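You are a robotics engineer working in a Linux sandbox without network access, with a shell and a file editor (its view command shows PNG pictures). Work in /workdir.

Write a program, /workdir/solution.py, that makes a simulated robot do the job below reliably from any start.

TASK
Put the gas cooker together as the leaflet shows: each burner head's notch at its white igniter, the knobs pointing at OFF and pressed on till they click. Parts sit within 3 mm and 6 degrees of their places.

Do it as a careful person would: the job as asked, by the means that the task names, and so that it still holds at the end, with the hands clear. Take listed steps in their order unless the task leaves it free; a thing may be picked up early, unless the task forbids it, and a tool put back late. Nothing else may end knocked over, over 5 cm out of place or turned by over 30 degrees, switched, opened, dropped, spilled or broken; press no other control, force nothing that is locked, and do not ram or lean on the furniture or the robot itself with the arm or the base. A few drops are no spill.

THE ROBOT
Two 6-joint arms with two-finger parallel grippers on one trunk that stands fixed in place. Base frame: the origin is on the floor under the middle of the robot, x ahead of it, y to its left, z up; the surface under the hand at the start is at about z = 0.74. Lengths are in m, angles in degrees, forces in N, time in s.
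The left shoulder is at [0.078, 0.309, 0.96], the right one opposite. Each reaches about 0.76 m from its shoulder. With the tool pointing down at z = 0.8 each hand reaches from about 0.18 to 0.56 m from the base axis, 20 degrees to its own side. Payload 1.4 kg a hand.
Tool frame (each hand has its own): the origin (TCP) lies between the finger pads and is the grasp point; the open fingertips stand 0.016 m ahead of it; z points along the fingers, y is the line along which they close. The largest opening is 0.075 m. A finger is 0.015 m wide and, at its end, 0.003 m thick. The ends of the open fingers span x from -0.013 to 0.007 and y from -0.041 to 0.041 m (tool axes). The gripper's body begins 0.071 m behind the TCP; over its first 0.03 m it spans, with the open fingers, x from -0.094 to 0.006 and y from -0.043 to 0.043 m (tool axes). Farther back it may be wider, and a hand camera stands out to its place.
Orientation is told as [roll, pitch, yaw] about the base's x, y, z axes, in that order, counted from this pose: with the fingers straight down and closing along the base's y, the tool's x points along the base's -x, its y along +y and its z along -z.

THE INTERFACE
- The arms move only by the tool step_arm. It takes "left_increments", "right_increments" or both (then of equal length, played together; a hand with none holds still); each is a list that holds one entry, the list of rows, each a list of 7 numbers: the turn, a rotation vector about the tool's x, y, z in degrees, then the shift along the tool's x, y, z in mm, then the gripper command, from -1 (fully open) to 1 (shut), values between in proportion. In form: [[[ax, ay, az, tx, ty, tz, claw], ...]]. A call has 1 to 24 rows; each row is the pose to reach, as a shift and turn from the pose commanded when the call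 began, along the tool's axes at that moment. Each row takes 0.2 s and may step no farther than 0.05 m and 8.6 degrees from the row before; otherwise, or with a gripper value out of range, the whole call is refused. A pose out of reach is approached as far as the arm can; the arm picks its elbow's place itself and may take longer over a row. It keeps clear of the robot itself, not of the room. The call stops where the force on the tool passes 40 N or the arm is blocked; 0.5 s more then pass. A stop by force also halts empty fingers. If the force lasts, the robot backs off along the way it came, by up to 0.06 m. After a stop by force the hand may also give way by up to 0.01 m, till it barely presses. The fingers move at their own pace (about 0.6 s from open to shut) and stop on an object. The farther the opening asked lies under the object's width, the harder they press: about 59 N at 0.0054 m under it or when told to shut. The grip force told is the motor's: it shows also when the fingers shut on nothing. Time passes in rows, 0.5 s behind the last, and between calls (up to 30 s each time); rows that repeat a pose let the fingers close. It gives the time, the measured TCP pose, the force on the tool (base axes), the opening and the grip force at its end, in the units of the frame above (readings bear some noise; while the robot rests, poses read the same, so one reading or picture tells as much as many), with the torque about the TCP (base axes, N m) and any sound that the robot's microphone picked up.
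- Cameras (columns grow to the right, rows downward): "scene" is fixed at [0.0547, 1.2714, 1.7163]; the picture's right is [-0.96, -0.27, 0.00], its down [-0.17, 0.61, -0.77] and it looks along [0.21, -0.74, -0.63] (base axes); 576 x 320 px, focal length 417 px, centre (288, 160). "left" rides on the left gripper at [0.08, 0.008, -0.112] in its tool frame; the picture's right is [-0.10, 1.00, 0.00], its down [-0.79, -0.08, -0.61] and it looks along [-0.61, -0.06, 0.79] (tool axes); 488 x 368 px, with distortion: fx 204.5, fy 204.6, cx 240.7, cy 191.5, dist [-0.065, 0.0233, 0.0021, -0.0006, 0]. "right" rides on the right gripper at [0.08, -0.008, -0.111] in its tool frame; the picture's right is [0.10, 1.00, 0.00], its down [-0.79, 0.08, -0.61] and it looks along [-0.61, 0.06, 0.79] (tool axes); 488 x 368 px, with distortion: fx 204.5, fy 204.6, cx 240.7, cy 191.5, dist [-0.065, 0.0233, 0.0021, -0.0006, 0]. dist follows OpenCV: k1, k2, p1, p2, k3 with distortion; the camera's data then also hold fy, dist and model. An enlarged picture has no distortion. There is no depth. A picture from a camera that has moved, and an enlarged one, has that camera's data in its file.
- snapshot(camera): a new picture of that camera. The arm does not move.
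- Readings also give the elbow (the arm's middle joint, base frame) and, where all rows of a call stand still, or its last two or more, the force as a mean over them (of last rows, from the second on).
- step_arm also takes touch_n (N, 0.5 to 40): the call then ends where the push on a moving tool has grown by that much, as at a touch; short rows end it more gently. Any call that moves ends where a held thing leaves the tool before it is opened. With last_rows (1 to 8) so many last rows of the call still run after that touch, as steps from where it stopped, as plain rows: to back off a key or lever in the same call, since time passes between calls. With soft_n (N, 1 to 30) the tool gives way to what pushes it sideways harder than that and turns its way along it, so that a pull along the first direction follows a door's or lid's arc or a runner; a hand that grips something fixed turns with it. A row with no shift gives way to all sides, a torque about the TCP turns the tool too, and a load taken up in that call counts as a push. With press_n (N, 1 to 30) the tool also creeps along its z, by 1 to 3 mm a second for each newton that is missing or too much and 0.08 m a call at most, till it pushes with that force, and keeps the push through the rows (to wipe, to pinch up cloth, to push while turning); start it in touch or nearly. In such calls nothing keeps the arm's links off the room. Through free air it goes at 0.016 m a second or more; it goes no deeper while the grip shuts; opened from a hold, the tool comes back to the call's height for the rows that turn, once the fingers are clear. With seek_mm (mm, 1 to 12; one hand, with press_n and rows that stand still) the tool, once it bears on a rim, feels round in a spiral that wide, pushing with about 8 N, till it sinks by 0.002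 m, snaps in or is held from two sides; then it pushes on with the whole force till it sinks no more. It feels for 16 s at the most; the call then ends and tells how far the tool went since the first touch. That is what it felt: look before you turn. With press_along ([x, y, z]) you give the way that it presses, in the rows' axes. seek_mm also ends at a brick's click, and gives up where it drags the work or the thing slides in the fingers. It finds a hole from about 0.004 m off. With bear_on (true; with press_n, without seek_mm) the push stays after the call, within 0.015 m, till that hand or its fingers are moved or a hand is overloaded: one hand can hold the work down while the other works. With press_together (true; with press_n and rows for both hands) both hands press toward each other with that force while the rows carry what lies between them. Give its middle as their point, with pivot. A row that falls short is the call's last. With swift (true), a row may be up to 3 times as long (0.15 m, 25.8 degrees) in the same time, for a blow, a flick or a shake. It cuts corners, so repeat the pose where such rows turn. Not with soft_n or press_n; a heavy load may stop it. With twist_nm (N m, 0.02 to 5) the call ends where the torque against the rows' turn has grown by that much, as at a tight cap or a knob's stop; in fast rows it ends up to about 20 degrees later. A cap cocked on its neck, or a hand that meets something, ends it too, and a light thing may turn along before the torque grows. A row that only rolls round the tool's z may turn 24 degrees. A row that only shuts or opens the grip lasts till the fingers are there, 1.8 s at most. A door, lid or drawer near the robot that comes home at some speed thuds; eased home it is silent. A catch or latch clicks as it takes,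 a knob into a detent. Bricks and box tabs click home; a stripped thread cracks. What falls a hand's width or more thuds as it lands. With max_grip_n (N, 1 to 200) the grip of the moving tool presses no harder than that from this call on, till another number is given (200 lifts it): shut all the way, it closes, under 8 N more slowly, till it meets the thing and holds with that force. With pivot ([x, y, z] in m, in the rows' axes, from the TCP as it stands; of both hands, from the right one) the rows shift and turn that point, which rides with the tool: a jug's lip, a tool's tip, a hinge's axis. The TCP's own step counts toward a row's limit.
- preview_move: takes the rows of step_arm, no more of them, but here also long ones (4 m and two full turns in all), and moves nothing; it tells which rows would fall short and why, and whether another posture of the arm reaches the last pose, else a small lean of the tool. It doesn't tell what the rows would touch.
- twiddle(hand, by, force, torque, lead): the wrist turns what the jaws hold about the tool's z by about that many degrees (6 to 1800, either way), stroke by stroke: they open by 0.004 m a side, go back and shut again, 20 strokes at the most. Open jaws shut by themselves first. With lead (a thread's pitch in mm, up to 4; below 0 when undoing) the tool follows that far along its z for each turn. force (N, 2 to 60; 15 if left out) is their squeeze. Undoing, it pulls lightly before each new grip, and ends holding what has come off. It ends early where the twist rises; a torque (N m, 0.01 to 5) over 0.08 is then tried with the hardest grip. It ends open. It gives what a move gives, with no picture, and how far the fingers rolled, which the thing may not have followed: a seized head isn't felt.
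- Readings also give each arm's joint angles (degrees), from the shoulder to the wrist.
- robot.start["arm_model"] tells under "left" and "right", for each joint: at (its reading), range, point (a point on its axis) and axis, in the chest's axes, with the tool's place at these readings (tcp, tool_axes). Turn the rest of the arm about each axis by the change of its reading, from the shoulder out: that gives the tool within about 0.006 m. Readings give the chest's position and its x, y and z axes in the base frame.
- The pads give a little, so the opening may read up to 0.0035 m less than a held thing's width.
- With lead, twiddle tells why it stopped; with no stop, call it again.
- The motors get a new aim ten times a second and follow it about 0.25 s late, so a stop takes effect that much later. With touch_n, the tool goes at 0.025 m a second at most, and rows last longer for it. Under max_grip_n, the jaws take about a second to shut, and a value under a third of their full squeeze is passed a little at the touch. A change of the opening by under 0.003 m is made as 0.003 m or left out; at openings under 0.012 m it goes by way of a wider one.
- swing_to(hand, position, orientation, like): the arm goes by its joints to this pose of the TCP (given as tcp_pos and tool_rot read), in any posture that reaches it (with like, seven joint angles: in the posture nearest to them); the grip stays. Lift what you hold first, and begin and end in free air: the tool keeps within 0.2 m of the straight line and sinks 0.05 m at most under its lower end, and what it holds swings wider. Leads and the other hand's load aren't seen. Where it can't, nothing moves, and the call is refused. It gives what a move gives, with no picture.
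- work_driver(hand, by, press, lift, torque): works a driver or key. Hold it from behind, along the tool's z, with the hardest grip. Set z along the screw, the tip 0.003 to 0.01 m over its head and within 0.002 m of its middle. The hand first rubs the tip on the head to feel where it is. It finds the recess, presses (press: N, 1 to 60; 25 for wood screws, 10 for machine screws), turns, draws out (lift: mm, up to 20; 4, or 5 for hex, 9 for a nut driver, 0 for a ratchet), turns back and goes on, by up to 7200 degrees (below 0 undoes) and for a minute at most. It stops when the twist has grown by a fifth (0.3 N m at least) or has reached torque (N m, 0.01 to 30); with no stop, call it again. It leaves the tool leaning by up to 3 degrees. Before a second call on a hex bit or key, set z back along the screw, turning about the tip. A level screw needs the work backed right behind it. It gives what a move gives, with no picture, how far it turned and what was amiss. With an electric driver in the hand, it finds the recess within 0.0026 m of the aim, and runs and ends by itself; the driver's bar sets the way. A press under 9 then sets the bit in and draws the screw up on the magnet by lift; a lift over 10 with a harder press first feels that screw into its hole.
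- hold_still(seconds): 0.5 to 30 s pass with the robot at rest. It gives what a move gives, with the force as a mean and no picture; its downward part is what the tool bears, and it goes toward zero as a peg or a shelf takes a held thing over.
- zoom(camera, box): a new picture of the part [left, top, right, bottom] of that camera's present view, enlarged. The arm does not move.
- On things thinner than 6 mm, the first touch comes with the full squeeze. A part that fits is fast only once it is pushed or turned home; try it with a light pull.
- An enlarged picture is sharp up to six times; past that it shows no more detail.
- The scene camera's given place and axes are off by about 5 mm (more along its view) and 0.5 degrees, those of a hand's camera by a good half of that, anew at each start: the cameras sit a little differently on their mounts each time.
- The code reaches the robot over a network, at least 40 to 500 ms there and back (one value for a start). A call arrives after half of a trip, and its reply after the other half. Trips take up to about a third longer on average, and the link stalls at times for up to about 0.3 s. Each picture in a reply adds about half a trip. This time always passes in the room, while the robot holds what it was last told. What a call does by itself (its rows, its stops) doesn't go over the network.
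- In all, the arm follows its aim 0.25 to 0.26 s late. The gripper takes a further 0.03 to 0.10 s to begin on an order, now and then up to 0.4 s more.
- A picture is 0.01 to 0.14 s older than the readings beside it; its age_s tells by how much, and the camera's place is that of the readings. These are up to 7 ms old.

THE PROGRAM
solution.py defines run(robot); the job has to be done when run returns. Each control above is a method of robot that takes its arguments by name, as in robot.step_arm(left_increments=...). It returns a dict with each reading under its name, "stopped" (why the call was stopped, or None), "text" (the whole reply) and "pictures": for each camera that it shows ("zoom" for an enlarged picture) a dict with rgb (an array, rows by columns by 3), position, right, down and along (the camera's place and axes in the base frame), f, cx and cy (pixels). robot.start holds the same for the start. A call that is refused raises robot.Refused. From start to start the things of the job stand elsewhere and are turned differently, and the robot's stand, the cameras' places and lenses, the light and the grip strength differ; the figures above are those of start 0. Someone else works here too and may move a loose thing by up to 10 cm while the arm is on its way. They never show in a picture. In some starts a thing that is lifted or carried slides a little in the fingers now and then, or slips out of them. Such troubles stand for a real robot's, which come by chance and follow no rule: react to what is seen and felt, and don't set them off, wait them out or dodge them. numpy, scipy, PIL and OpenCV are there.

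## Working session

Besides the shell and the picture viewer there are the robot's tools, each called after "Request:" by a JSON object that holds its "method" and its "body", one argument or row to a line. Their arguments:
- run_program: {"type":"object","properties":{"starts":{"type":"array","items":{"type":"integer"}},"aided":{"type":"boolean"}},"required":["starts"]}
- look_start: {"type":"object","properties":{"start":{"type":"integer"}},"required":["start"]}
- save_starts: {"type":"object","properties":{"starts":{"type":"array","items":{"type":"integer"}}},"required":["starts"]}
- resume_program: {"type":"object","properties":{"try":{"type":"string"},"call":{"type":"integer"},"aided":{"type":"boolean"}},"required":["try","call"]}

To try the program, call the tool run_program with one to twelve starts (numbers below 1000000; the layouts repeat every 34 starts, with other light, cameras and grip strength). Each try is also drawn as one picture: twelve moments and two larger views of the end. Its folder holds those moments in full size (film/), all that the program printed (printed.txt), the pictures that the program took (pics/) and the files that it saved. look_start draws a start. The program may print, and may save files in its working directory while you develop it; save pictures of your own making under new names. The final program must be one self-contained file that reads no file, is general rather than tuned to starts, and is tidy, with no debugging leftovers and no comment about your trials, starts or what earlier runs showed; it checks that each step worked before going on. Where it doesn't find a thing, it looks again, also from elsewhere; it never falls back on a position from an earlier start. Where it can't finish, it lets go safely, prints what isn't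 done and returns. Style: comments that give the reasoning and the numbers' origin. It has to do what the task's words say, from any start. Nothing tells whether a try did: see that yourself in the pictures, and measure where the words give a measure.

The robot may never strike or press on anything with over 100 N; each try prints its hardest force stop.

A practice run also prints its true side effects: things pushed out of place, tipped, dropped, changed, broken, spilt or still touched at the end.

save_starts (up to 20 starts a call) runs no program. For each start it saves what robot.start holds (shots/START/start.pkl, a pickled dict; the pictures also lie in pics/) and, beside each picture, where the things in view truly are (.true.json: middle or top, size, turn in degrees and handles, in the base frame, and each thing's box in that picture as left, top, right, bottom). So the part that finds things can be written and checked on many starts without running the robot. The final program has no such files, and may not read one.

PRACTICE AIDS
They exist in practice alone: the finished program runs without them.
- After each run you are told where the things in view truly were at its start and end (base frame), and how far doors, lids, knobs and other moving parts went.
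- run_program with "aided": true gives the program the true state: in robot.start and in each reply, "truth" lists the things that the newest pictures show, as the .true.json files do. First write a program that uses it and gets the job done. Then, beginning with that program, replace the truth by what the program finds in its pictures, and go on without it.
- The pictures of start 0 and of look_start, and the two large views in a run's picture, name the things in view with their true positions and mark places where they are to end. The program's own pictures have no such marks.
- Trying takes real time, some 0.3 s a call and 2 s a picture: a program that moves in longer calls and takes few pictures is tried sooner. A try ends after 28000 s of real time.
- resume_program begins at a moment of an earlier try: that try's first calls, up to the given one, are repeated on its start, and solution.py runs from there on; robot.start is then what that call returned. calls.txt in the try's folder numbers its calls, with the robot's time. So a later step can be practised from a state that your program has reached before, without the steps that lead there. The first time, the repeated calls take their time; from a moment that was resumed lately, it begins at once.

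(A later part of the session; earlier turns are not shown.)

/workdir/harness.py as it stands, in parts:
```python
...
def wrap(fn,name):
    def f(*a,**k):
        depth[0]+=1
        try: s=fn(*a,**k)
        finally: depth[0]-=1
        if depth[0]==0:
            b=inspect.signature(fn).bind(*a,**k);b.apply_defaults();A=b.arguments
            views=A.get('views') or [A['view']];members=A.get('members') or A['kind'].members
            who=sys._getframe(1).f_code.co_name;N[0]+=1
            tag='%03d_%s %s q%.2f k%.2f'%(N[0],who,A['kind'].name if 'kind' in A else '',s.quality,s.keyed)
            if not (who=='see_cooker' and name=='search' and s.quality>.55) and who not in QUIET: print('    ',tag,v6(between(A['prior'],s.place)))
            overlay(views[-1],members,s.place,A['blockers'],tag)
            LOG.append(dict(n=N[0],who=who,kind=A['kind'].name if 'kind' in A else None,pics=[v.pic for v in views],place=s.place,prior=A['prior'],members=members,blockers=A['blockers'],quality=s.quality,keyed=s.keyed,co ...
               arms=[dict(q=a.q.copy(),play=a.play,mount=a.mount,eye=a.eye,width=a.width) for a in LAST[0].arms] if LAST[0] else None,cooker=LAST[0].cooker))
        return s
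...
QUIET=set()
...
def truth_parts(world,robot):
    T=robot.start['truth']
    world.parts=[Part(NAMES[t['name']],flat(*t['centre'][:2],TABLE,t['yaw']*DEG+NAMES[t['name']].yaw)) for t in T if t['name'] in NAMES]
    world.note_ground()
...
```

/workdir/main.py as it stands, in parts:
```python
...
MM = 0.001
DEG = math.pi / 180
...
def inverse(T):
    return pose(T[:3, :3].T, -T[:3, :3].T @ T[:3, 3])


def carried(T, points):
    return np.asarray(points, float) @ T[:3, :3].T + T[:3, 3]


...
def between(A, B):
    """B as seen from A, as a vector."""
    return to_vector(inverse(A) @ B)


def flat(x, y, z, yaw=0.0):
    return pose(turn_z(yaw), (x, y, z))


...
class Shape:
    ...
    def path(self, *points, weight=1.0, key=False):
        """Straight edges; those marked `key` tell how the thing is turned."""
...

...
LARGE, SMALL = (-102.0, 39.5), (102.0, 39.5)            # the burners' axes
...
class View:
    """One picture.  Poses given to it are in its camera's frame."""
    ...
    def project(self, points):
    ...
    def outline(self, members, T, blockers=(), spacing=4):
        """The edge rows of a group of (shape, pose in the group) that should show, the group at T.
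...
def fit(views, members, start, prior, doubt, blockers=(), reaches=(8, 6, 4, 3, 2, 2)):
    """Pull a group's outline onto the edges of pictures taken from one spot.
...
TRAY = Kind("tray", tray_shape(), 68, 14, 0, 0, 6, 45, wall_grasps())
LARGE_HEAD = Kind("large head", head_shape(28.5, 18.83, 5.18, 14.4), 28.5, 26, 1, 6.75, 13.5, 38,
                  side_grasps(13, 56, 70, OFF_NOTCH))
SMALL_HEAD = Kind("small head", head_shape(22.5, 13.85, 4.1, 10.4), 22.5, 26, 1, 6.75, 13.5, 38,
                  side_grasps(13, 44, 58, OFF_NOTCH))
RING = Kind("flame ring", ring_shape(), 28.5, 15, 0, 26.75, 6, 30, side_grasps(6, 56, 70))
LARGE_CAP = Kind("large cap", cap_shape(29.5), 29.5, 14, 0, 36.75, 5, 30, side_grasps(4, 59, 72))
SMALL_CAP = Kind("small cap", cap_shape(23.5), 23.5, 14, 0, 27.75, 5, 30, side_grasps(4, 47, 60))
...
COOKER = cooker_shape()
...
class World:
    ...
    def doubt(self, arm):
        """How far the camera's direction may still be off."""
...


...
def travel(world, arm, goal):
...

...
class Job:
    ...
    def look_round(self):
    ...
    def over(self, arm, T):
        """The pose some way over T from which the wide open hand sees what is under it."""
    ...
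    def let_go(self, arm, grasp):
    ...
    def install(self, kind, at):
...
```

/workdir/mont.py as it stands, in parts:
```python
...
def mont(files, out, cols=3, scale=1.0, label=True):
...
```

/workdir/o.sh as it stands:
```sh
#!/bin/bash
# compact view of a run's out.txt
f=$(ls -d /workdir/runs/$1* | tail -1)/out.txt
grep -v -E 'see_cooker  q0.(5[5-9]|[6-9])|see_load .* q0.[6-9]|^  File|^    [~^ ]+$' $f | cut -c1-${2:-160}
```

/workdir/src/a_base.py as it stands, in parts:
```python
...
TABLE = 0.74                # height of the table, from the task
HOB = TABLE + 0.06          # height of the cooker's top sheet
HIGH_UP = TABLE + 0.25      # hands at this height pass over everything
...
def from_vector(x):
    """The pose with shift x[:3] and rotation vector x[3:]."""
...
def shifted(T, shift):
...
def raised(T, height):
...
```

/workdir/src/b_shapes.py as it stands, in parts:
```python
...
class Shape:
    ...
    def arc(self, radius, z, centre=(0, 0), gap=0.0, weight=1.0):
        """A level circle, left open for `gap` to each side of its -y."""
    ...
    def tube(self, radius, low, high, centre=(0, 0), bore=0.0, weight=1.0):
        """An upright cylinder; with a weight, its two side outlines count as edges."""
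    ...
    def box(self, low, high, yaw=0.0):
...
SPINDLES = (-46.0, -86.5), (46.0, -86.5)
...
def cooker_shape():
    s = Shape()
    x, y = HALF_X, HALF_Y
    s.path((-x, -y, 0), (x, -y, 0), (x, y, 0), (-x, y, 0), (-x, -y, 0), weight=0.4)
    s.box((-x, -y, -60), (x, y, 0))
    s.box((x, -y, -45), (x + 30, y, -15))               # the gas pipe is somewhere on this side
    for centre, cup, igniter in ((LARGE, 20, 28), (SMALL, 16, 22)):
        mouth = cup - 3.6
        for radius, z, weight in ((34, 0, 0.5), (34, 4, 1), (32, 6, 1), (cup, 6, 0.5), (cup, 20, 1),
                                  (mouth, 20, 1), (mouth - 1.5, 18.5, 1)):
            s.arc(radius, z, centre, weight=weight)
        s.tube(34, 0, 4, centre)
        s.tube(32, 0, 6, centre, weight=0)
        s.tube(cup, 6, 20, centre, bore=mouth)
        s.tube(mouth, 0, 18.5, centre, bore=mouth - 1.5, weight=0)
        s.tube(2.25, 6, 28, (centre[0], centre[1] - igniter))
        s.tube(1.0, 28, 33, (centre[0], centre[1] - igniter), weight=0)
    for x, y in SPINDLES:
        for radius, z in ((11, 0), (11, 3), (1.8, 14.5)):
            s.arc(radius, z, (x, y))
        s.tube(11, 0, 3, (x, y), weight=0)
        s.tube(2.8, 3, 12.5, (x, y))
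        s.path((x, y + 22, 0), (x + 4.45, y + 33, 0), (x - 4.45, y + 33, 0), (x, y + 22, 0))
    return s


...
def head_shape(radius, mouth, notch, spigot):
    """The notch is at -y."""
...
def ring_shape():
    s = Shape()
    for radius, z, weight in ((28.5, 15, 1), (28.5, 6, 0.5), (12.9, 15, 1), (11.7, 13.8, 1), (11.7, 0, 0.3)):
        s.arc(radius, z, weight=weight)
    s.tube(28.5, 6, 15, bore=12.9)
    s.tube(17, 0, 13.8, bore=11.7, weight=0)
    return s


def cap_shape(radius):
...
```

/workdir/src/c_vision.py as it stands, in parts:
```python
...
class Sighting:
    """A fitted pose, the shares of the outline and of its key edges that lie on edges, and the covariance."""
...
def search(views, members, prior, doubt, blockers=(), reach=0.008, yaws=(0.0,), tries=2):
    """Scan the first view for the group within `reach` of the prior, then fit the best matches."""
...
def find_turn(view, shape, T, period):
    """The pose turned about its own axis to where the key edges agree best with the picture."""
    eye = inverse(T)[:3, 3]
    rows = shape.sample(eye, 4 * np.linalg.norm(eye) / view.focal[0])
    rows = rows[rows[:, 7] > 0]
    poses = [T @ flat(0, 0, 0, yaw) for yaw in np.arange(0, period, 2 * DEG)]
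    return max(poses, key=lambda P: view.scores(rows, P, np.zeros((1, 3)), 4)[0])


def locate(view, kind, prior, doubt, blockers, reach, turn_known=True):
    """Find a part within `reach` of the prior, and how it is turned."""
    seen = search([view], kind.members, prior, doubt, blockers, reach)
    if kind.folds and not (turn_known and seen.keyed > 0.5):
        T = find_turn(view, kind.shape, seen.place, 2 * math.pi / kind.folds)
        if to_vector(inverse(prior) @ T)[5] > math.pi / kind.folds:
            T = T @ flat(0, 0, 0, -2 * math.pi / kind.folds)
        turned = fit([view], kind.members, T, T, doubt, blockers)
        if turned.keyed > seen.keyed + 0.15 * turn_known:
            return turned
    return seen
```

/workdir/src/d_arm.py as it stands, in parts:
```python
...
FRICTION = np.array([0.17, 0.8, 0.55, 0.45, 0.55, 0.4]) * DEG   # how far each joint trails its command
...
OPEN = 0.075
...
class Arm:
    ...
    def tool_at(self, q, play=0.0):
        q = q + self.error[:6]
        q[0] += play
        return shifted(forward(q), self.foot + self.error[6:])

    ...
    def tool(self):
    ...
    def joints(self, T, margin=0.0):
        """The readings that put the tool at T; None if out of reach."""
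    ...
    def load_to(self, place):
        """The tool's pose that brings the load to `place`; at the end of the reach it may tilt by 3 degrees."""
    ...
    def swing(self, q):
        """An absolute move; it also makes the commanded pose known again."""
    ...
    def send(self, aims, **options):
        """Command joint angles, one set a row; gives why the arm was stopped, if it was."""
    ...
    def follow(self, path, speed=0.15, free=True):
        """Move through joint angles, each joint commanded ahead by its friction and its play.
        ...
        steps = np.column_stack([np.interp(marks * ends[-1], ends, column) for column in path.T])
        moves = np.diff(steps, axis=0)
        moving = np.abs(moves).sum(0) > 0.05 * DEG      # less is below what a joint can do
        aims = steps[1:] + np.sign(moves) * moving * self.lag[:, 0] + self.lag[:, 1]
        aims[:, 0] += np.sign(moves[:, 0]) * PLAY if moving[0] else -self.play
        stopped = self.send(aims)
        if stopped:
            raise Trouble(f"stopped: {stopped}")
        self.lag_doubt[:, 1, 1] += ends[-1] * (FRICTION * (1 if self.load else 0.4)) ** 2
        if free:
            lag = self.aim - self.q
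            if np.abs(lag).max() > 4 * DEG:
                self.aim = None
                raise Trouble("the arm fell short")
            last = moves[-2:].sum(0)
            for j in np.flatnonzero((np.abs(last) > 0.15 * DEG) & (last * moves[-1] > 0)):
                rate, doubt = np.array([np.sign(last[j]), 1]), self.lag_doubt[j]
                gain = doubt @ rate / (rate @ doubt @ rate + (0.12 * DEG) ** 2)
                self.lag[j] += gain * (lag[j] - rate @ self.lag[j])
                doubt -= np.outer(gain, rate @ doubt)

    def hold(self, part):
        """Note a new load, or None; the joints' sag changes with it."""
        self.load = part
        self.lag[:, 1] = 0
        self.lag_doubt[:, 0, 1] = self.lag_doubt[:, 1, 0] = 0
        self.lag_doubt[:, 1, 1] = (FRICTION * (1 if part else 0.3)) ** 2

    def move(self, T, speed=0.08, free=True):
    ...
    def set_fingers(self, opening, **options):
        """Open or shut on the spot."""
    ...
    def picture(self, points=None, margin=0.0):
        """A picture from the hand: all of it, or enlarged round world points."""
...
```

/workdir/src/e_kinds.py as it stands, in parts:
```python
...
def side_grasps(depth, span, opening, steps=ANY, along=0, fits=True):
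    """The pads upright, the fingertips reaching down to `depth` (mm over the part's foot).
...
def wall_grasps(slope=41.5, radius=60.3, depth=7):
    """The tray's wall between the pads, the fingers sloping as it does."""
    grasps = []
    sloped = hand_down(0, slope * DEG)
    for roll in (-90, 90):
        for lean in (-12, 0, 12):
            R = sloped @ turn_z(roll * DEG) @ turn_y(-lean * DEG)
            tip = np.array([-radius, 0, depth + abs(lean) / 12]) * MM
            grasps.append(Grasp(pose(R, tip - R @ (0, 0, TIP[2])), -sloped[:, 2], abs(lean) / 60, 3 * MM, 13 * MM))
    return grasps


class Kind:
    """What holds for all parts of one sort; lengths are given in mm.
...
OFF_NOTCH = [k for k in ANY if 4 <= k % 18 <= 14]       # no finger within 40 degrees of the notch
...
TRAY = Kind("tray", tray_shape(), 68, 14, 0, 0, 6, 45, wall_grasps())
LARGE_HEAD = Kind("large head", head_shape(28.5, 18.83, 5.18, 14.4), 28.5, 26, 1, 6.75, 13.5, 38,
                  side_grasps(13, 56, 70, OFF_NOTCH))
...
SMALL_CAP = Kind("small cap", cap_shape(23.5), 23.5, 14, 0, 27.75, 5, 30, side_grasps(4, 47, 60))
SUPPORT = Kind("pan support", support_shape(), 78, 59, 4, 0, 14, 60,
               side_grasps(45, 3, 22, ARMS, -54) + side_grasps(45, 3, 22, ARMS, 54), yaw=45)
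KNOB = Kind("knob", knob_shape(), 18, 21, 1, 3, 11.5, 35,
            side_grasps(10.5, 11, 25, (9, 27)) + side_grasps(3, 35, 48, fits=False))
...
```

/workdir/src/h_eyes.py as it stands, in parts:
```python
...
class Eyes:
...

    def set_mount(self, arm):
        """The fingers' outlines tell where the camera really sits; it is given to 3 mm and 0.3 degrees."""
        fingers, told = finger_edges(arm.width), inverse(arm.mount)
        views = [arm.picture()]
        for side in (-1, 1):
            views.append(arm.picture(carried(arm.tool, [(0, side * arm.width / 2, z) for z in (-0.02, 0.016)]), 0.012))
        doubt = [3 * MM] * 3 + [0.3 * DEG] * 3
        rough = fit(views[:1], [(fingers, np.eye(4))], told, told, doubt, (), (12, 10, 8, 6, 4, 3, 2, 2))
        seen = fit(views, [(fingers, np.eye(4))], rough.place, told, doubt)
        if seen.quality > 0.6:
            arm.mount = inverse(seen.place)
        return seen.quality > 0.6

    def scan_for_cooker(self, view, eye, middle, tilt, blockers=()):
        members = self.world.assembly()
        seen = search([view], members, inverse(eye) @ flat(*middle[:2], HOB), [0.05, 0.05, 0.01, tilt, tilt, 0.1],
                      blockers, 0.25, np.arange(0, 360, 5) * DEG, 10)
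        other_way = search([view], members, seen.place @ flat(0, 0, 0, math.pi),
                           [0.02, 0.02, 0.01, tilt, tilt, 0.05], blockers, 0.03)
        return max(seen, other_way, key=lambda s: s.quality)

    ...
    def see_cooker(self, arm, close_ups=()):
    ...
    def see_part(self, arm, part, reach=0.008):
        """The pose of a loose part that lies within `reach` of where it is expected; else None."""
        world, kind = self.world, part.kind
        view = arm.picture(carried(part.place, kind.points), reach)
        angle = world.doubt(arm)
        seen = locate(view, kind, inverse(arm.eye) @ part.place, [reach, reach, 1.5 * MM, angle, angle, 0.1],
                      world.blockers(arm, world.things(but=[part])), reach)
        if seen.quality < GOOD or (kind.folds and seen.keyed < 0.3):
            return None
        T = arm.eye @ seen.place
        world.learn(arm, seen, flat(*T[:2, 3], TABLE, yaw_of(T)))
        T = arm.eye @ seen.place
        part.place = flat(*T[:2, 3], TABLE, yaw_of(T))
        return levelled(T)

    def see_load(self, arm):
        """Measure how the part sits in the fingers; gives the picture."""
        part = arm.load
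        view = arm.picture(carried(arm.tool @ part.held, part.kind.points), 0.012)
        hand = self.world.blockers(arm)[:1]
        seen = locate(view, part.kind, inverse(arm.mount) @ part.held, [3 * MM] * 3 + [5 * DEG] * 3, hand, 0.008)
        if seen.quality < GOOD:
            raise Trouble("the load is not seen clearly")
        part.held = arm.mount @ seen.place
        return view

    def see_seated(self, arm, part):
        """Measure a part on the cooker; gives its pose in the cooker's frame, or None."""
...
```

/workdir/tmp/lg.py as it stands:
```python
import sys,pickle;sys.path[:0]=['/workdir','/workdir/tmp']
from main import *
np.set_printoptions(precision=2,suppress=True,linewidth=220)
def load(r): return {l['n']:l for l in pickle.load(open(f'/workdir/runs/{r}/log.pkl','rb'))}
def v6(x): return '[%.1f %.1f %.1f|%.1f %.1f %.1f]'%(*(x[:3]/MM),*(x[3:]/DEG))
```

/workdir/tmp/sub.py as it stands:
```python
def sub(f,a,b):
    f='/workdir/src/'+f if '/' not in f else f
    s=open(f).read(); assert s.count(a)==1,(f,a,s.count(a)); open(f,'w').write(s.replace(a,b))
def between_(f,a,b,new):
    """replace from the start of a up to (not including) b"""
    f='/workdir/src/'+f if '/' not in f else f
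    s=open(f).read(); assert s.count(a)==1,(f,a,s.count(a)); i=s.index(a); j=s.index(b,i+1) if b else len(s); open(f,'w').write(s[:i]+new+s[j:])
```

```bash
cd /workdir; cat > tmp/seatcal.py <<'E'
import sys;sys.path[:0]=['/workdir/tmp']
from lg import *
I=np.eye(4)
def at(c,z,yaw=0): return flat(c[0]*MM,c[1]*MM,z*MM,yaw*DEG)
L=load('015_start2')
for n,kind,c,z,others in[(89,LARGE_HEAD,LARGE,8,[]),(111,SMALL_HEAD,SMALL,8,[(LARGE_HEAD,LARGE,8)]),(135,RING,LARGE,28,[(LARGE_HEAD,LARGE,8),(SMALL_HEAD,SMALL,8)]),(135,LARGE_HEAD,LARGE,8,[(RING,LARGE,28),(SMALL_HEAD,SMALL,8)]),
   (159,LARGE_CAP,LARGE,37,[(LARGE_HEAD,LARGE,8),(SMALL_HEAD,SMALL,8),(RING,LARGE,28)]),(183,SMALL_CAP,SMALL,28,[(LARGE_HEAD,LARGE,8),(SMALL_HEAD,SMALL,8),(RING,LARGE,28),(LARGE_CAP,LARGE,37)])]:
    l=L[n];V=[View(p) for p in l['pics']];T=l['place'];hand=l['blockers'][:1]
    base=[(COOKER,I)]
    trays=[(TRAY.shape,at(b,0)) for b in(LARGE,SMALL)]
    for mem in(base,base+trays):
        bl=hand+[(k.shape,T@at(b,zz),1.5*MM) for k,b,zz in others+[(kind,c,z)]]+([(s,T@P,.5*MM) for s,P in trays] if mem is base else [])
        s=fit(V,mem,T,T,[.003]*3+[.02]*3,bl,(6,4,3,2,2,2));C=s.place
        P=C@at(c,z);bl=hand+[(k.shape,C@at(b,zz),-.3*MM) for k,b,zz in others]+[(COOKER,C,-.3*MM)]
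        p=fit(V[1:],kind.members,P,P,[.003]*3+[.05]*3,bl,(16,12,8,6,4,3,2,2,2))
        eye=inverse(P)[:3,3];d=between(P,p.place)
        print(n,kind.name,'%.2f %.2f'%(s.quality,p.quality),v6(between(T,C)),v6(d),'eye',eye/MM,'along %.1f'%(d[:3]@eye/np.linalg.norm(eye)/MM))
E
python tmp/seatcal.py; python - <<'E'
import sys;sys.path[:0]=['/workdir/tmp']
from lg import *
import cv2
from mont import mont
L=load('015_start2');ims=[]
for n in (89,135):
    l=L[n];v=View(l['pics'][1]);im=cv2.resize(np.ascontiguousarray(l['pics'][1]['rgb'][...,::-1]),None,fx=1.1,fy=1.1)
    mem=[(COOKER,np.eye(4)),(TRAY.shape,flat(-.102,.0395,0))]
    rows=v.outline(mem,l['place'],[],5);px=v.project(carried(l['place'],rows[:,:3]))
    for p in px: cv2.circle(im,tuple(((p+.5)*1.1-.5).round().astype(int)),1,(0,0,255),-1)
    ims.append(im)
mont(ims,'tmp/m.png',2)
E
```

```text
89 large head 0.72 0.24 [0.1 -0.7 0.7|-0.2 0.1 0.3] [-0.4 -1.5 1.6|3.0 0.3 -1.3] eye [ -27.58 -116.64  134.66] along 2.3
89 large head 0.59 0.24 [-0.1 -0.1 0.1|-0.0 -0.0 -0.1] [-0.4 -2.6 2.4|2.8 0.4 -0.9] eye [ -26.46 -117.57  135.98] along 3.6
111 small head 0.76 0.84 [-0.3 0.4 -0.3|0.1 -0.1 0.2] [-1.9 -1.7 1.8|-0.1 0.1 -0.2] eye [-93.55 -99.47 108.86] along 3.1
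111 small head 0.59 0.84 [0.1 -0.1 -0.0|0.0 -0.0 0.1] [-2.3 -1.0 1.8|0.0 -0.0 -0.1] eye [-94.   -99.15 108.47] along 2.9
135 flame ring 0.74 0.89 [0.3 -0.8 0.8|-0.2 0.2 0.2] [0.2 -2.3 1.0|0.1 -0.1 0.0] eye [  -7.03 -116.28  120.01] along 2.3
135 flame ring 0.67 0.89 [0.3 0.7 -0.2|-0.0 0.1 0.4] [0.3 -3.5 1.9|-0.1 -0.0 0.0] eye [  -7.18 -117.17  121.18] along 3.8
135 large head 0.74 0.74 [0.3 -0.8 0.8|-0.2 0.2 0.2] [-0.1 -1.6 2.0|1.7 0.3 0.8] eye [  -7.03 -116.28  140.01] along 2.6
135 large head 0.67 0.73 [0.3 0.7 -0.2|-0.0 0.1 0.4] [-0.1 -2.8 2.8|1.6 0.4 0.7] eye [  -7.18 -117.17  141.18] along 4.0
159 large cap 0.73 0.83 [0.3 -0.5 1.0|-0.4 0.1 0.4] [0.5 -0.5 -0.0|-0.0 -0.1 -0.0] eye [ -10.05 -122.46  113.  ] along 0.3
159 large cap 0.70 0.84 [0.0 0.1 0.1|-0.2 0.0 0.0] [0.6 -1.6 0.9|-0.2 -0.0 -0.0] eye [  -8.98 -123.21  114.38] along 1.8
183 small cap 0.75 0.93 [-0.5 0.3 0.2|-0.1 -0.1 0.1] [0.1 0.1 0.4|-0.0 0.2 -0.0] eye [ -52.26 -123.2    95.61] along 0.2
183 small cap 0.63 0.93 [0.0 -0.0 0.0|0.0 0.0 0.0] [-0.6 0.6 0.8|-0.1 0.0 -0.0] eye [ -53.05 -122.65   96.01] along 0.2
```

View /workdir/tmp/m.png

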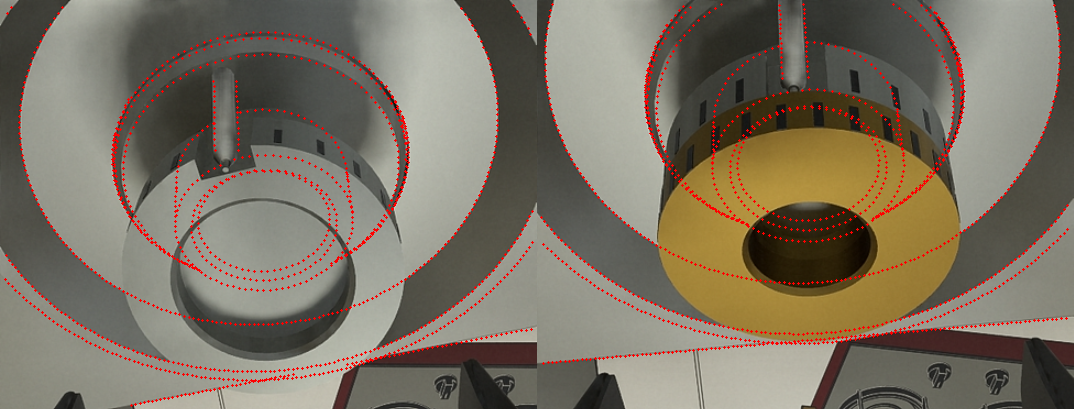

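```bash
cd /workdir; PYTHONPATH=tmp python - <<'E'
from sub import *
sub('a_base.py','HOB = TABLE + 0.06          #','HOB = TABLE + 0.0623        #')
sub('b_shapes.py','s.box((-x, -y, -60), (x, y, 0))','s.box((-x, -y, -62), (x, y, 0))')
s=open('src/b_shapes.py').read().replace('13.25','13').replace('19.15','19');open('src/b_shapes.py','w').write(s)
between_('b_shapes.py','    for radius, z, weight in ((28.5, 15, 1)','    return s','''    for radius, z, weight in ((29, 15, 1), (29, 6, 0.5), (13.1, 15, 1), (11.9, 13.8, 1), (11.9, 0, 0.3)):
        s.arc(radius, z, weight=weight)
    s.tube(29, 6, 15, bore=13.1)
    s.tube(17.3, 0, 13.8, bore=11.9, weight=0)
''')
between_('e_kinds.py','LARGE_HEAD = Kind','SUPPORT = Kind','''LARGE_HEAD = Kind("large head", head_shape(29, 19.15, 5.27, 14.6), 29, 26, 1, 7, 13, 38,
                  side_grasps(13, 57, 72, OFF_NOTCH))
SMALL_HEAD = Kind("small head", head_shape(23, 14.15, 4.2, 10.6), 23, 26, 1, 7, 13, 38,
                  side_grasps(13, 45, 60, OFF_NOTCH))
RING = Kind("flame ring", ring_shape(), 29, 15, 0, 27, 6, 30, side_grasps(6, 57, 72))
LARGE_CAP = Kind("large cap", cap_shape(29.5), 29.5, 14, 0, 37, 5, 30, side_grasps(4, 57.5, 72))
SMALL_CAP = Kind("small cap", cap_shape(23.5), 23.5, 14, 0, 28, 5, 30, side_grasps(4, 45.5, 60))
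''')
sub('e_kinds.py','abs(lean) / 60, 3 * MM','abs(lean) / 60, 4 * MM')
sub('d_arm.py','(0.12 * DEG) ** 2','(0.25 * DEG) ** 2')
sub('d_arm.py','(np.abs(last) > 0.15 * DEG)','(np.abs(last) > 0.5 * DEG)')
sub('d_arm.py','''self.lag_doubt[:, 1, 1] = (FRICTION * (1 if part else 0.3)) ** 2''','''self.lag_doubt[:, 1, 1] = (FRICTION * (0.5 if part else 0.3)) ** 2''')
sub('d_arm.py','''ends[-1] * (FRICTION * (1 if self.load else 0.4)) ** 2''','''ends[-1] * (0.5 * FRICTION) ** 2''')
between_('c_vision.py','def locate(',None,'''def locate(view, kind, prior, doubt, blockers, reach, turn_known=True):
    """Find a part within `reach` of the prior, and how it is turned.

    A poor match is tried anew from other heights and tilts."""
    best = Sighting(prior)
    for nudge in [np.zeros(6)] + [k * doubt[i] * np.eye(6)[i] for k in (-1.5, 1.5, -3, 3) for i in (2, 3, 4)]:
        seen = search([view], kind.members, prior @ from_vector(nudge), doubt, blockers, reach)
        if kind.folds and not (turn_known and seen.keyed > 0.5):
            T = find_turn(view, kind.shape, seen.place, 2 * math.pi / kind.folds)
            turned = fit([view], kind.members, T, T, doubt, blockers)
            if turned.keyed > seen.keyed + 0.15 * turn_known:
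                seen = turned
        best = max(best, seen, key=lambda s: s.quality)
        if best.quality > 0.6:
            break
    return best


''')
sub('c_vision.py','np.arange(0, period, 2 * DEG)','np.arange(-period / 2, period / 2, 2 * DEG)')
sub('h_eyes.py','''        view = arm.picture(carried(part.place, kind.points), reach)
        angle = world.doubt(arm)
        seen = locate(view, kind, inverse(arm.eye) @ part.place, [reach, reach, 1.5 * MM, angle, angle, 0.1],''','''        view = arm.picture(carried(part.place, kind.points), reach)
        angle = world.doubt(arm)
        seen = locate(view, kind, inverse(arm.eye) @ part.place, [reach, reach, 2.5 * MM, angle, angle, 0.1],''')
E
./build.sh; cat > solution.py <<'E'
import sys
sys.path.insert(0,'/workdir')
from harness import *
QUIET.update({'set_mount','scan_for_cooker','see_cooker','see_load'})
def extra(arm): return [l[:400] for l in arm.reply['text'].split('\n') if l and not l.startswith(('time:','left_','right_','chest','left joints','right joints'))]
def put_on(self, part, arm, grasp, seat):
    world, eyes, kind = self.world, self.eyes, part.kind
    def look(tag=''):
        home = eyes.see_cooker(arm, [eyes.see_load(arm)]) @ seat
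        miss = between(home, arm.tool @ part.held)
        print("   miss",tag, v6(miss),'held',v6(between(inverse(grasp.place),part.held)),'t=%.1f'%arm.reply['time'])
        return home, miss
    def lower_to(height, speed=0.04, free=True,off=(0,0,0)):
        arm.move(arm.load_to(shifted(raised(home, height),home[:3,:3]@off)), speed, free)
    travel(world, arm, raised(world.cooker @ seat, kind.hover) @ inverse(part.held))
    home, miss = look()
    for off in((0,0,0),(.002,0,0),(0,.003,0),(-.003,-.002,0),(0,0,0)):
        lower_to(kind.entry + 0.012);lower_to(kind.entry + 0.004,off=off)
        home, miss = look('before')
        arm.send([arm.aim]*4,press_n=9,seek_mm=5,press_along=(-arm.tool[2,:3]).tolist());print('   ',extra(arm),arm.reply[arm.name+'_force'])
        home, miss = look('after')
        arm.aim=None
    if kind is KNOB:
        for force in (15, 28):
            arm.swing(arm.q)
            arm.send([arm.aim] * 15, press_n=force, press_along=(-arm.tool[2, :3]).tolist());print('   ',force,extra(arm),arm.reply[arm.name+'_force'])
            home, miss = look()
    arm.swing(arm.q)
    part.seat = seat
    self.let_go(arm, grasp)
    arm.follow([arm.joints(self.over(arm, raised(arm.tool, -0.015)))])
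    arm.set_fingers(OPEN)
    found = eyes.see_seated(arm, part)
    if found is not None: print("   SEATED", kind.name, v6(between(seat, found)))
Job.put_on=put_on
@logged
def run(robot):
    job=Job(robot);job.look_round();truth_parts(job.world,robot)
    job.install(KNOB,SPINDLES[0]);job.install(KNOB,SPINDLES[1]);job.install(LARGE_HEAD,LARGE);job.install(RING,LARGE);job.install(LARGE_CAP,LARGE)
E
```

```text
(no output)
```

Request:
{"method": "run_program", "body": {
  "starts": [2],
  "aided": true
}}

```text
start 2: the program ran to its end; ended at 786 s after 364 calls; force stops 0; side effects: none; picture: runs/017_start2/film.png
truly, at the start (base frame, m): gas cooker middle [0.559, 0.215, 0.786], turned -91.0 degrees; burner tray middle [0.386, 0.592, 0.747], turned 164.0 degrees; large burner head middle [0.31, -0.032, 0.753], turned 10.0 degrees; brass flame ring middle [0.325, 0.053, 0.747], turned 177.0 degrees; large burner cap middle [0.366, 0.431, 0.747], turned 173.0 degrees; pan support middle [0.596, 0.623, 0.77], turned 95.0 degrees; burner tray middle [0.449, -0.191, 0.747], turned -144.0 degrees; small burner head middle [0.335, 0.324, 0.753], turned 102.0 degrees; small burner cap middle [0.354, 0.132, 0.747], turned -100.0 degrees; pan support middle [0.674, -0.151, 0.77], turned 50.0 degrees; control knob middle [0.348, 0.202, 0.75], turned 95.0 degrees; control knob middle [0.374, 0.259, 0.75], turned 179.0 degrees
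truly, at the end (base frame, m): gas cooker middle [0.559, 0.215, 0.786], turned -91.0 degrees; burner tray middle [0.386, 0.592, 0.747], turned 164.0 degrees; large burner head middle [0.598, 0.327, 0.823], turned -88.0 degrees; brass flame ring middle [0.598, 0.327, 0.837], turned -144.0 degrees; large burner cap middle [0.599, 0.327, 0.846], turned 151.0 degrees; pan support middle [0.596, 0.623, 0.77], turned 95.0 degrees; burner tray middle [0.449, -0.191, 0.747], turned -144.0 degrees; small burner head middle [0.335, 0.324, 0.753], turned 102.0 degrees; small burner cap middle [0.354, 0.132, 0.747], turned -100.0 degrees; pan support middle [0.674, -0.151, 0.77], turned 50.0 degrees; control knob middle [0.468, 0.182, 0.816], turned -91.0 degrees; control knob middle [0.47, 0.274, 0.816], turned -92.0 degrees; cooker leaflet middle [0.829, 0.268, 0.873], turned -88.0 degrees
```

```bash
cd /workdir; ./o.sh 017 330
```

```text
knob left 0.3 t=23
     015_see_part knob q0.94 k0.94 [-10.1 -1.6 -0.5|0.0 -0.3 0.6]
     016_see_part knob q0.92 k0.89 [-0.6 0.5 -0.4|-0.1 -0.3 -0.1]
   width 11.2 for 11.0
   held [ 0.1  0.5  1.  -0.2 -0.3  0.1]
   miss  [-0.1 0.2 36.1|0.5 -0.1 -0.3] held [0.1 0.6 0.9|-0.3 -0.4 -0.1] t=56.7
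   miss before [-0.0 -0.2 17.6|0.2 -0.2 -0.1] held [0.1 0.5 0.9|-0.3 -0.4 -0.1] t=59.4
    ['the left tool went since the first touch: [-0.0009, 0.0006, 0.0]'] [-5.0, -1.6, 10.0]
   miss after [-0.5 0.8 1.1|3.2 -0.8 0.7] held [0.0 0.5 1.0|-0.3 -0.2 0.0] t=78.9
   miss before [2.5 -0.2 14.8|-0.0 -0.1 0.3] held [0.0 0.5 1.0|-0.3 -0.2 -0.0] t=82.9
    ['the left tool went since the first touch: [-0.0009, 0.0003, 0.0]'] [-7.7, -1.3, 8.2]
   miss after [2.3 0.2 11.3|1.9 -0.8 0.2] held [-0.0 0.5 1.0|-0.4 -0.1 -0.2] t=101.3
   miss before [-0.1 2.3 14.8|-0.2 0.1 0.5] held [-0.0 0.5 0.9|-0.3 -0.1 -0.0] t=105.2
    ['the left tool went since the first touch: [-0.001, 0.0002, 0.0002]'] [-3.4, -1.6, 8.9]
   miss after [-0.0 7.3 11.7|2.9 -0.2 0.7] held [-0.0 0.5 1.0|-0.4 -0.1 -0.1] t=124.0
   miss before [-1.8 -0.7 15.6|0.2 0.1 0.1] held [-0.0 0.5 1.0|-0.4 -0.0 -0.1] t=127.8
    ['the left tool went since the first touch: [-0.0009, 0.0002, -0.0002]'] [-6.1, -0.5, 9.8]
   miss after [-2.5 -0.8 11.1|2.3 -0.6 -0.3] held [-0.0 0.5 1.0|-0.4 -0.1 -0.1] t=146.3
   miss before [-0.0 0.3 15.6|0.1 0.0 0.2] held [-0.0 0.5 1.0|-0.4 -0.1 -0.1] t=150.1
    ['the left tool went since the first touch: [-0.001, 0.0003, -0.0001]'] [-4.9, -2.0, 9.8]
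   miss after [-0.4 0.5 1.0|2.4 -0.3 -0.5] held [-0.0 0.5 1.0|-0.5 -0.1 -0.1] t=169.3
    15 [] [3.8, -0.5, 14.3]
   miss  [-0.3 1.2 0.4|3.3 -0.3 -0.4] held [-0.0 0.5 1.0|-0.5 -0.0 0.1] t=174.6
    !! 179.9 None ["left joints allow a turn about the tool's z of: [120.0, -120.0]", 'heard: snap']
    28 ['heard: snap'] [3.3, -0.5, 25.2]
   miss  [-0.3 1.1 0.1|2.1 -0.1 -0.4] held [-0.1 -0.0 1.2|-2.8 0.3 0.0] t=179.9
     059_see_seated knob q0.93 k0.90 [-0.3 0.4 0.2|-0.0 0.1 -0.4]
   SEATED knob [-0.3 0.4 0.2|-0.0 0.1 -0.4]
knob left 2.3 t=186
     060_see_part knob q0.94 k0.93 [-2.9 -12.8 1.0|0.1 0.3 0.2]
     061_see_part knob q0.92 k0.86 [-1.0 0.2 -0.3|0.2 0.4 -0.2]
   width 33.2 for 35.0
   held [0.3 0.  0.7 0.1 0.4 0.2]
knob left 0.2 t=210
     064_see_part knob q0.94 k0.94 [0.2 -0.9 -0.2|0.2 -0.2 0.3]
     065_see_part knob q0.94 k0.95 [-0.2 1.4 -0.3|0.1 -0.1 -0.3]
   width 11.2 for 11.0
   held [-0.  -0.9  0.6  0.2  0.   0.1]
   miss  [1.9 0.4 35.2|-0.4 -0.1 -0.3] held [-0.0 -0.9 0.5|0.2 -0.1 0.0] t=227.0
   miss before [-0.7 -0.4 15.5|0.2 0.1 0.1] held [-0.0 -0.9 0.5|0.2 -0.0 0.1] t=229.6
    ['the left tool went since the first touch: [-0.001, 0.0004, -0.0003]'] [-4.6, -1.1, 8.3]
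   miss after [-0.4 0.7 0.7|3.3 -2.0 0.8] held [-0.0 -0.9 0.5|0.1 0.0 -0.0] t=249.3
   miss before [2.1 -0.8 15.4|0.0 0.5 0.1] held [-0.0 -0.9 0.5|0.1 0.1 0.1] t=253.5
    ['the left tool went since the first touch: [-0.0009, 0.0002, 0.0]'] [-4.0, -0.6, 8.7]
   miss after [2.2 -0.7 11.1|2.1 -0.1 0.1] held [-0.1 -0.9 0.5|0.1 0.2 0.1] t=271.9
   miss before [-1.9 4.2 15.8|0.2 0.4 0.1] held [-0.1 -0.9 0.5|0.1 0.2 0.1] t=275.7
    ['the left tool went since the first touch: [-0.0009, 0.0004, 0.0003]'] [-6.5, 0.9, 8.1]
   miss after [-1.0 8.5 11.9|2.9 -0.4 0.5] held [-0.0 -1.0 0.5|-0.1 0.1 0.1] t=294.3
   miss before [-4.4 -3.1 11.7|-0.1 0.2 -0.2] held [-0.0 -1.0 0.6|-0.1 0.1 0.1] t=298.1
    ['the left tool went since the first touch: [-0.0009, 0.0, 0.0]'] [2.2, -1.0, 10.7]
   miss after [-4.1 -1.0 11.1|2.5 -0.0 -0.1] held [-0.0 -1.0 0.6|-0.1 0.1 0.2] t=316.5
   miss before [-0.3 0.5 14.7|-0.2 0.1 -0.1] held [-0.0 -1.0 0.6|-0.1 0.0 0.1] t=320.0
    ['the left tool went since the first touch: [-0.0012, 0.0004, -0.0002]'] [-3.7, 0.0, 9.0]
   miss after [-0.6 0.5 0.7|2.4 -0.9 -0.0] held [-0.0 -1.0 0.6|-0.1 0.1 0.0] t=339.1
    !! 344.3 None ["left joints allow a turn about the tool's z of: [130.0, -100.0]", 'heard: snap']
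    15 ['heard: snap'] [5.0, -1.3, 14.8]
   miss  [-0.4 0.9 0.2|2.5 -1.0 -0.1] held [-0.1 -1.2 0.7|-1.0 0.4 -0.0] t=344.3
    28 [] [3.3, 0.1, 25.2]
   miss  [-0.4 0.9 -0.2|1.1 -0.5 0.1] held [-0.3 -1.9 1.0|-4.0 1.2 0.0] t=349.6
     108_see_seated knob q0.91 k0.90 [-0.4 0.3 -0.1|-0.0 0.0 -0.0]
   SEATED knob [-0.4 0.3 -0.1|-0.0 0.0 -0.0]
large head right 2.5 t=39
     109_see_part large head q0.89 k0.89 [9.0 0.1 -0.8|0.6 0.5 -0.1]
     110_see_part large head q0.85 k0.90 [-0.5 0.3 -1.1|0.5 0.6 0.0]
   width 57.0 for 57.0
   held [ 0.1 -0.9 -0.1  0.3  0.4 -0.1]
large head left 0.4 t=361
     113_see_part large head q0.91 k0.89 [2.9 4.3 2.1|0.1 -0.4 -0.2]
     114_see_part large head q0.92 k0.91 [1.4 -1.0 1.6|0.1 -0.4 -0.3]
   width 56.4 for 57.0
   held [ 0.1 -0.4  0.9  0.1 -0.5 -0.2]
   miss  [-2.4 -2.5 32.5|-0.8 -0.2 0.3] held [0.1 -0.4 0.9|0.1 -0.5 -0.1] t=400.8
   miss before [1.5 2.4 20.7|0.5 -0.2 -0.4] held [0.1 -0.4 0.9|0.1 -0.5 -0.2] t=403.5
    ['the left tool went since the first touch: [-0.0003, -0.0001, -0.0007]'] [0.1, -0.4, 11.1]
   miss after [-0.0 0.6 1.3|0.5 0.4 0.5] held [0.2 -2.2 1.3|-4.4 -0.6 -0.1] t=423.5
   miss before [1.1 -1.1 13.6|-0.2 -0.2 -0.2] held [0.2 -2.2 1.4|-4.4 -0.6 -0.1] t=427.4
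    ['the left tool went since the first touch: [-0.0005, 0.0001, 0.0]'] [-8.6, -1.5, 7.6]
   miss after [0.0 0.5 1.9|2.1 1.0 0.9] held [0.1 -3.5 1.8|-7.6 -0.5 -0.0] t=447.1
   miss before [-1.5 1.1 15.4|-0.6 -0.1 0.2] held [0.1 -3.6 1.8|-7.6 -0.5 0.0] t=450.9
    ['the left tool went since the first touch: [0.0002, -0.0006, -0.0004]'] [-5.8, -0.7, 8.8]
   miss after [0.0 0.6 1.1|-0.2 -0.1 -0.3] held [0.1 -4.3 2.0|-9.6 -0.4 -0.0] t=470.5
   miss before [-0.7 -1.8 15.0|-0.3 -0.2 -0.4] held [0.1 -4.3 2.0|-9.6 -0.4 -0.0] t=474.5
    ['the left tool went since the first touch: [0.0011, -0.0006, -0.0005]'] [-5.2, 0.3, 11.7]
   miss after [0.1 0.2 1.6|-1.7 -0.4 -1.1] held [0.1 -6.7 2.9|-15.6 -0.3 0.1] t=494.8
   miss before [2.2 0.9 18.6|0.3 0.2 -0.4] held [0.1 -6.7 2.9|-15.5 -0.3 0.1] t=499.0
    ['the left tool went since the first touch: [-0.0011, 0.0008, -0.0009]'] [3.3, -1.7, 7.5]
   miss after [0.4 6.4 2.0|3.1 -0.2 -1.5] held [0.3 -5.1 2.0|-25.1 -0.3 0.4] t=518.7
     151_see_seated large head q0.88 k0.90 [0.0 0.1 1.0|0.0 -0.0 -1.6]
   SEATED large head [0.0 0.1 1.0|0.0 -0.0 -1.6]
flame ring left 0.5 t=525
     152_see_part flame ring q0.90 k0.00 [-7.6 0.7 0.2|0.3 -0.1 -0.0]
     153_see_part flame ring q0.89 k0.00 [0.1 0.6 0.8|0.4 -0.1 -0.0]
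   width 56.7 for 57.0
   held [-0.8  0.8 -0.1  0.5 -0.   0. ]
   miss  [2.0 -5.7 27.3|-0.1 -0.7 0.3] held [-0.9 0.8 -0.1|0.5 0.0 0.0] t=540.9
   miss before [0.8 1.8 13.8|0.2 -0.1 -0.3] held [-0.9 0.8 -0.1|0.5 0.0 0.0] t=543.8
    ['the left tool went since the first touch: [0.0006, 0.0006, -0.0009]'] [-5.3, 0.1, 7.5]
   miss after [-0.7 0.8 1.3|-0.2 0.7 0.4] held [0.7 -0.5 0.8|-2.4 -4.2 0.0] t=562.9
   miss before [0.0 -0.2 5.6|0.1 -0.3 0.1] held [0.8 -0.5 0.9|-2.5 -4.3 0.0] t=566.8
    ['the left tool went since the first touch: [0.0008, -0.0007, -0.0001]'] [-2.2, 1.9, 9.0]
   miss after [-0.9 1.0 1.8|-2.0 -0.8 1.0] held [1.8 -1.5 1.3|-7.9 -9.5 0.3] t=586.0
    lag [ 0.18 -2.33  0.19  0.17  0.5   0.28] q [ 3.9 42.5 79.4 24.6  3.5  3. ] ["left joints allow a turn about the tool's z of: [110.0, -120.0]"]
   miss before [-0.2 0.1 7.0|-0.3 -0.5 0.4] held [1.9 -1.6 1.4|-7.8 -9.5 0.3] t=589.7
    ['the left tool went since the first touch: [-0.0001, -0.0011, 0.0]'] [1.3, 2.7, 9.7]
   miss after [-0.8 1.3 1.8|-2.1 1.1 2.9] held [2.3 -2.1 1.8|-10.6 -12.7 0.3] t=608.8
   miss before [0.2 -1.4 11.3|0.5 -0.3 -0.3] held [2.4 -2.1 1.9|-10.6 -12.7 0.3] t=612.8
    ['the left tool went since the first touch: [-0.0001, 0.0001, -0.0013]'] [0.9, 0.4, 9.8]
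   miss after [-5.6 -1.3 1.1|-0.6 1.8 -2.0] held [-1.3 -4.8 1.9|-15.5 -14.8 0.0] t=631.9
   miss before [3.1 0.9 12.8|0.6 -1.5 0.2] held [3.4 -3.0 2.9|-14.7 -16.6 0.4] t=636.6
    ['the left tool went since the first touch: [0.0002, 0.0022, -0.0026]'] [-12.3, 1.0, 13.9]
   miss after [-3.1 3.9 12.6|9.5 9.6 0.3] held [3.6 -3.2 3.1|-14.8 -16.8 0.4] t=655.6
     190_see_seated flame ring q0.15 k0.00 [4.4 -4.9 6.9|0.2 0.9 -0.0]
large cap left 0.6 t=661
     191_see_part large cap q0.83 k0.00 [-10.8 -0.9 1.9|-0.3 -0.2 0.0]
     192_see_part large cap q0.90 k0.00 [1.1 -0.5 1.2|-0.4 -0.4 0.0]
   width 57.3 for 57.5
   held [-1.1 -0.7  1.5 -0.4  0.   0.1]
   miss  [1.2 2.2 26.6|1.2 -0.7 -0.7] held [-1.1 -0.7 1.5|-0.4 0.0 0.1] t=676.3
   miss before [1.2 1.3 7.2|-0.6 1.5 0.4] held [-1.2 -0.7 1.6|-0.7 0.7 0.1] t=679.2
    ['the left tool went since the first touch: [0.0003, -0.0004, -0.0014]'] [6.2, -0.2, 8.3]
   miss after [-1.7 -0.5 1.3|-0.6 0.4 0.3] held [0.4 0.2 2.5|6.3 -9.1 0.6] t=697.9
   miss before [4.4 0.8 6.5|0.5 -0.6 -0.1] held [0.8 0.5 2.8|6.4 -9.2 0.6] t=701.7
    ['the left tool went since the first touch: [0.0016, -0.0012, -0.0002]'] [-5.5, 0.7, 10.6]
   miss after [-4.0 -2.3 7.5|-2.0 3.9 -0.2] held [0.8 0.5 2.8|6.5 -9.3 0.6] t=721.2
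   miss before [-2.7 4.7 7.6|0.3 0.2 -0.4] held [0.6 0.5 2.8|6.6 -9.2 0.6] t=725.3
    !! 744.7 stopped in row 4 (left hand): the arm was blocked; the commanded pose is now the measured one ["left joints allow a turn about the tool's z of: [110.0, -120.0]", 'the left tool went since the first touch: [0.0003, 0.0006, -0.0003]', 'stops so far: 1', 'stopped in row 4 (left hand): the arm was blocked; the commanded
    ['the left tool went since the first touch: [0.0003, 0.0006, -0.0003]', 'stops so far: 1', 'stopped in row 4 (left hand): the arm was blocked; the commanded pose is now the measured one'] [0.4, -0.5, -0.7]
   miss after [-11.9 -2.2 9.4|-8.8 12.5 0.9] held [0.8 0.6 2.9|7.5 -10.4 0.6] t=744.7
   miss before [-2.0 -4.0 9.0|-0.0 0.1 0.2] held [0.9 0.6 3.0|7.4 -10.4 0.6] t=750.2
    ['the left tool went since the first touch: [0.0114, 0.0014, -0.0005]', 'stops so far: 1'] [4.9, 0.4, 5.4]
   miss after [-26.3 -22.2 7.8|-5.3 7.5 0.4] held [0.7 0.5 2.8|7.5 -10.6 0.6] t=755.5
   miss before [-0.1 1.1 12.9|0.0 0.0 0.1] held [1.0 0.6 3.0|7.4 -10.5 0.6] t=760.3
    ['the left tool went since the first touch: [0.0004, -0.0004, -0.0037]', 'stops so far: 1'] [-9.6, 2.5, 9.5]
   miss after [-1.8 -0.7 2.6|-0.2 -1.4 1.0] held [1.0 0.8 3.4|9.2 -12.6 0.6] t=779.1
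     229_see_seated large cap q0.78 k0.00 [-0.8 -0.6 0.9|0.1 -0.1 0.0]
   SEATED large cap [-0.8 -0.6 0.9|0.1 -0.1 0.0]
real 1197s
```

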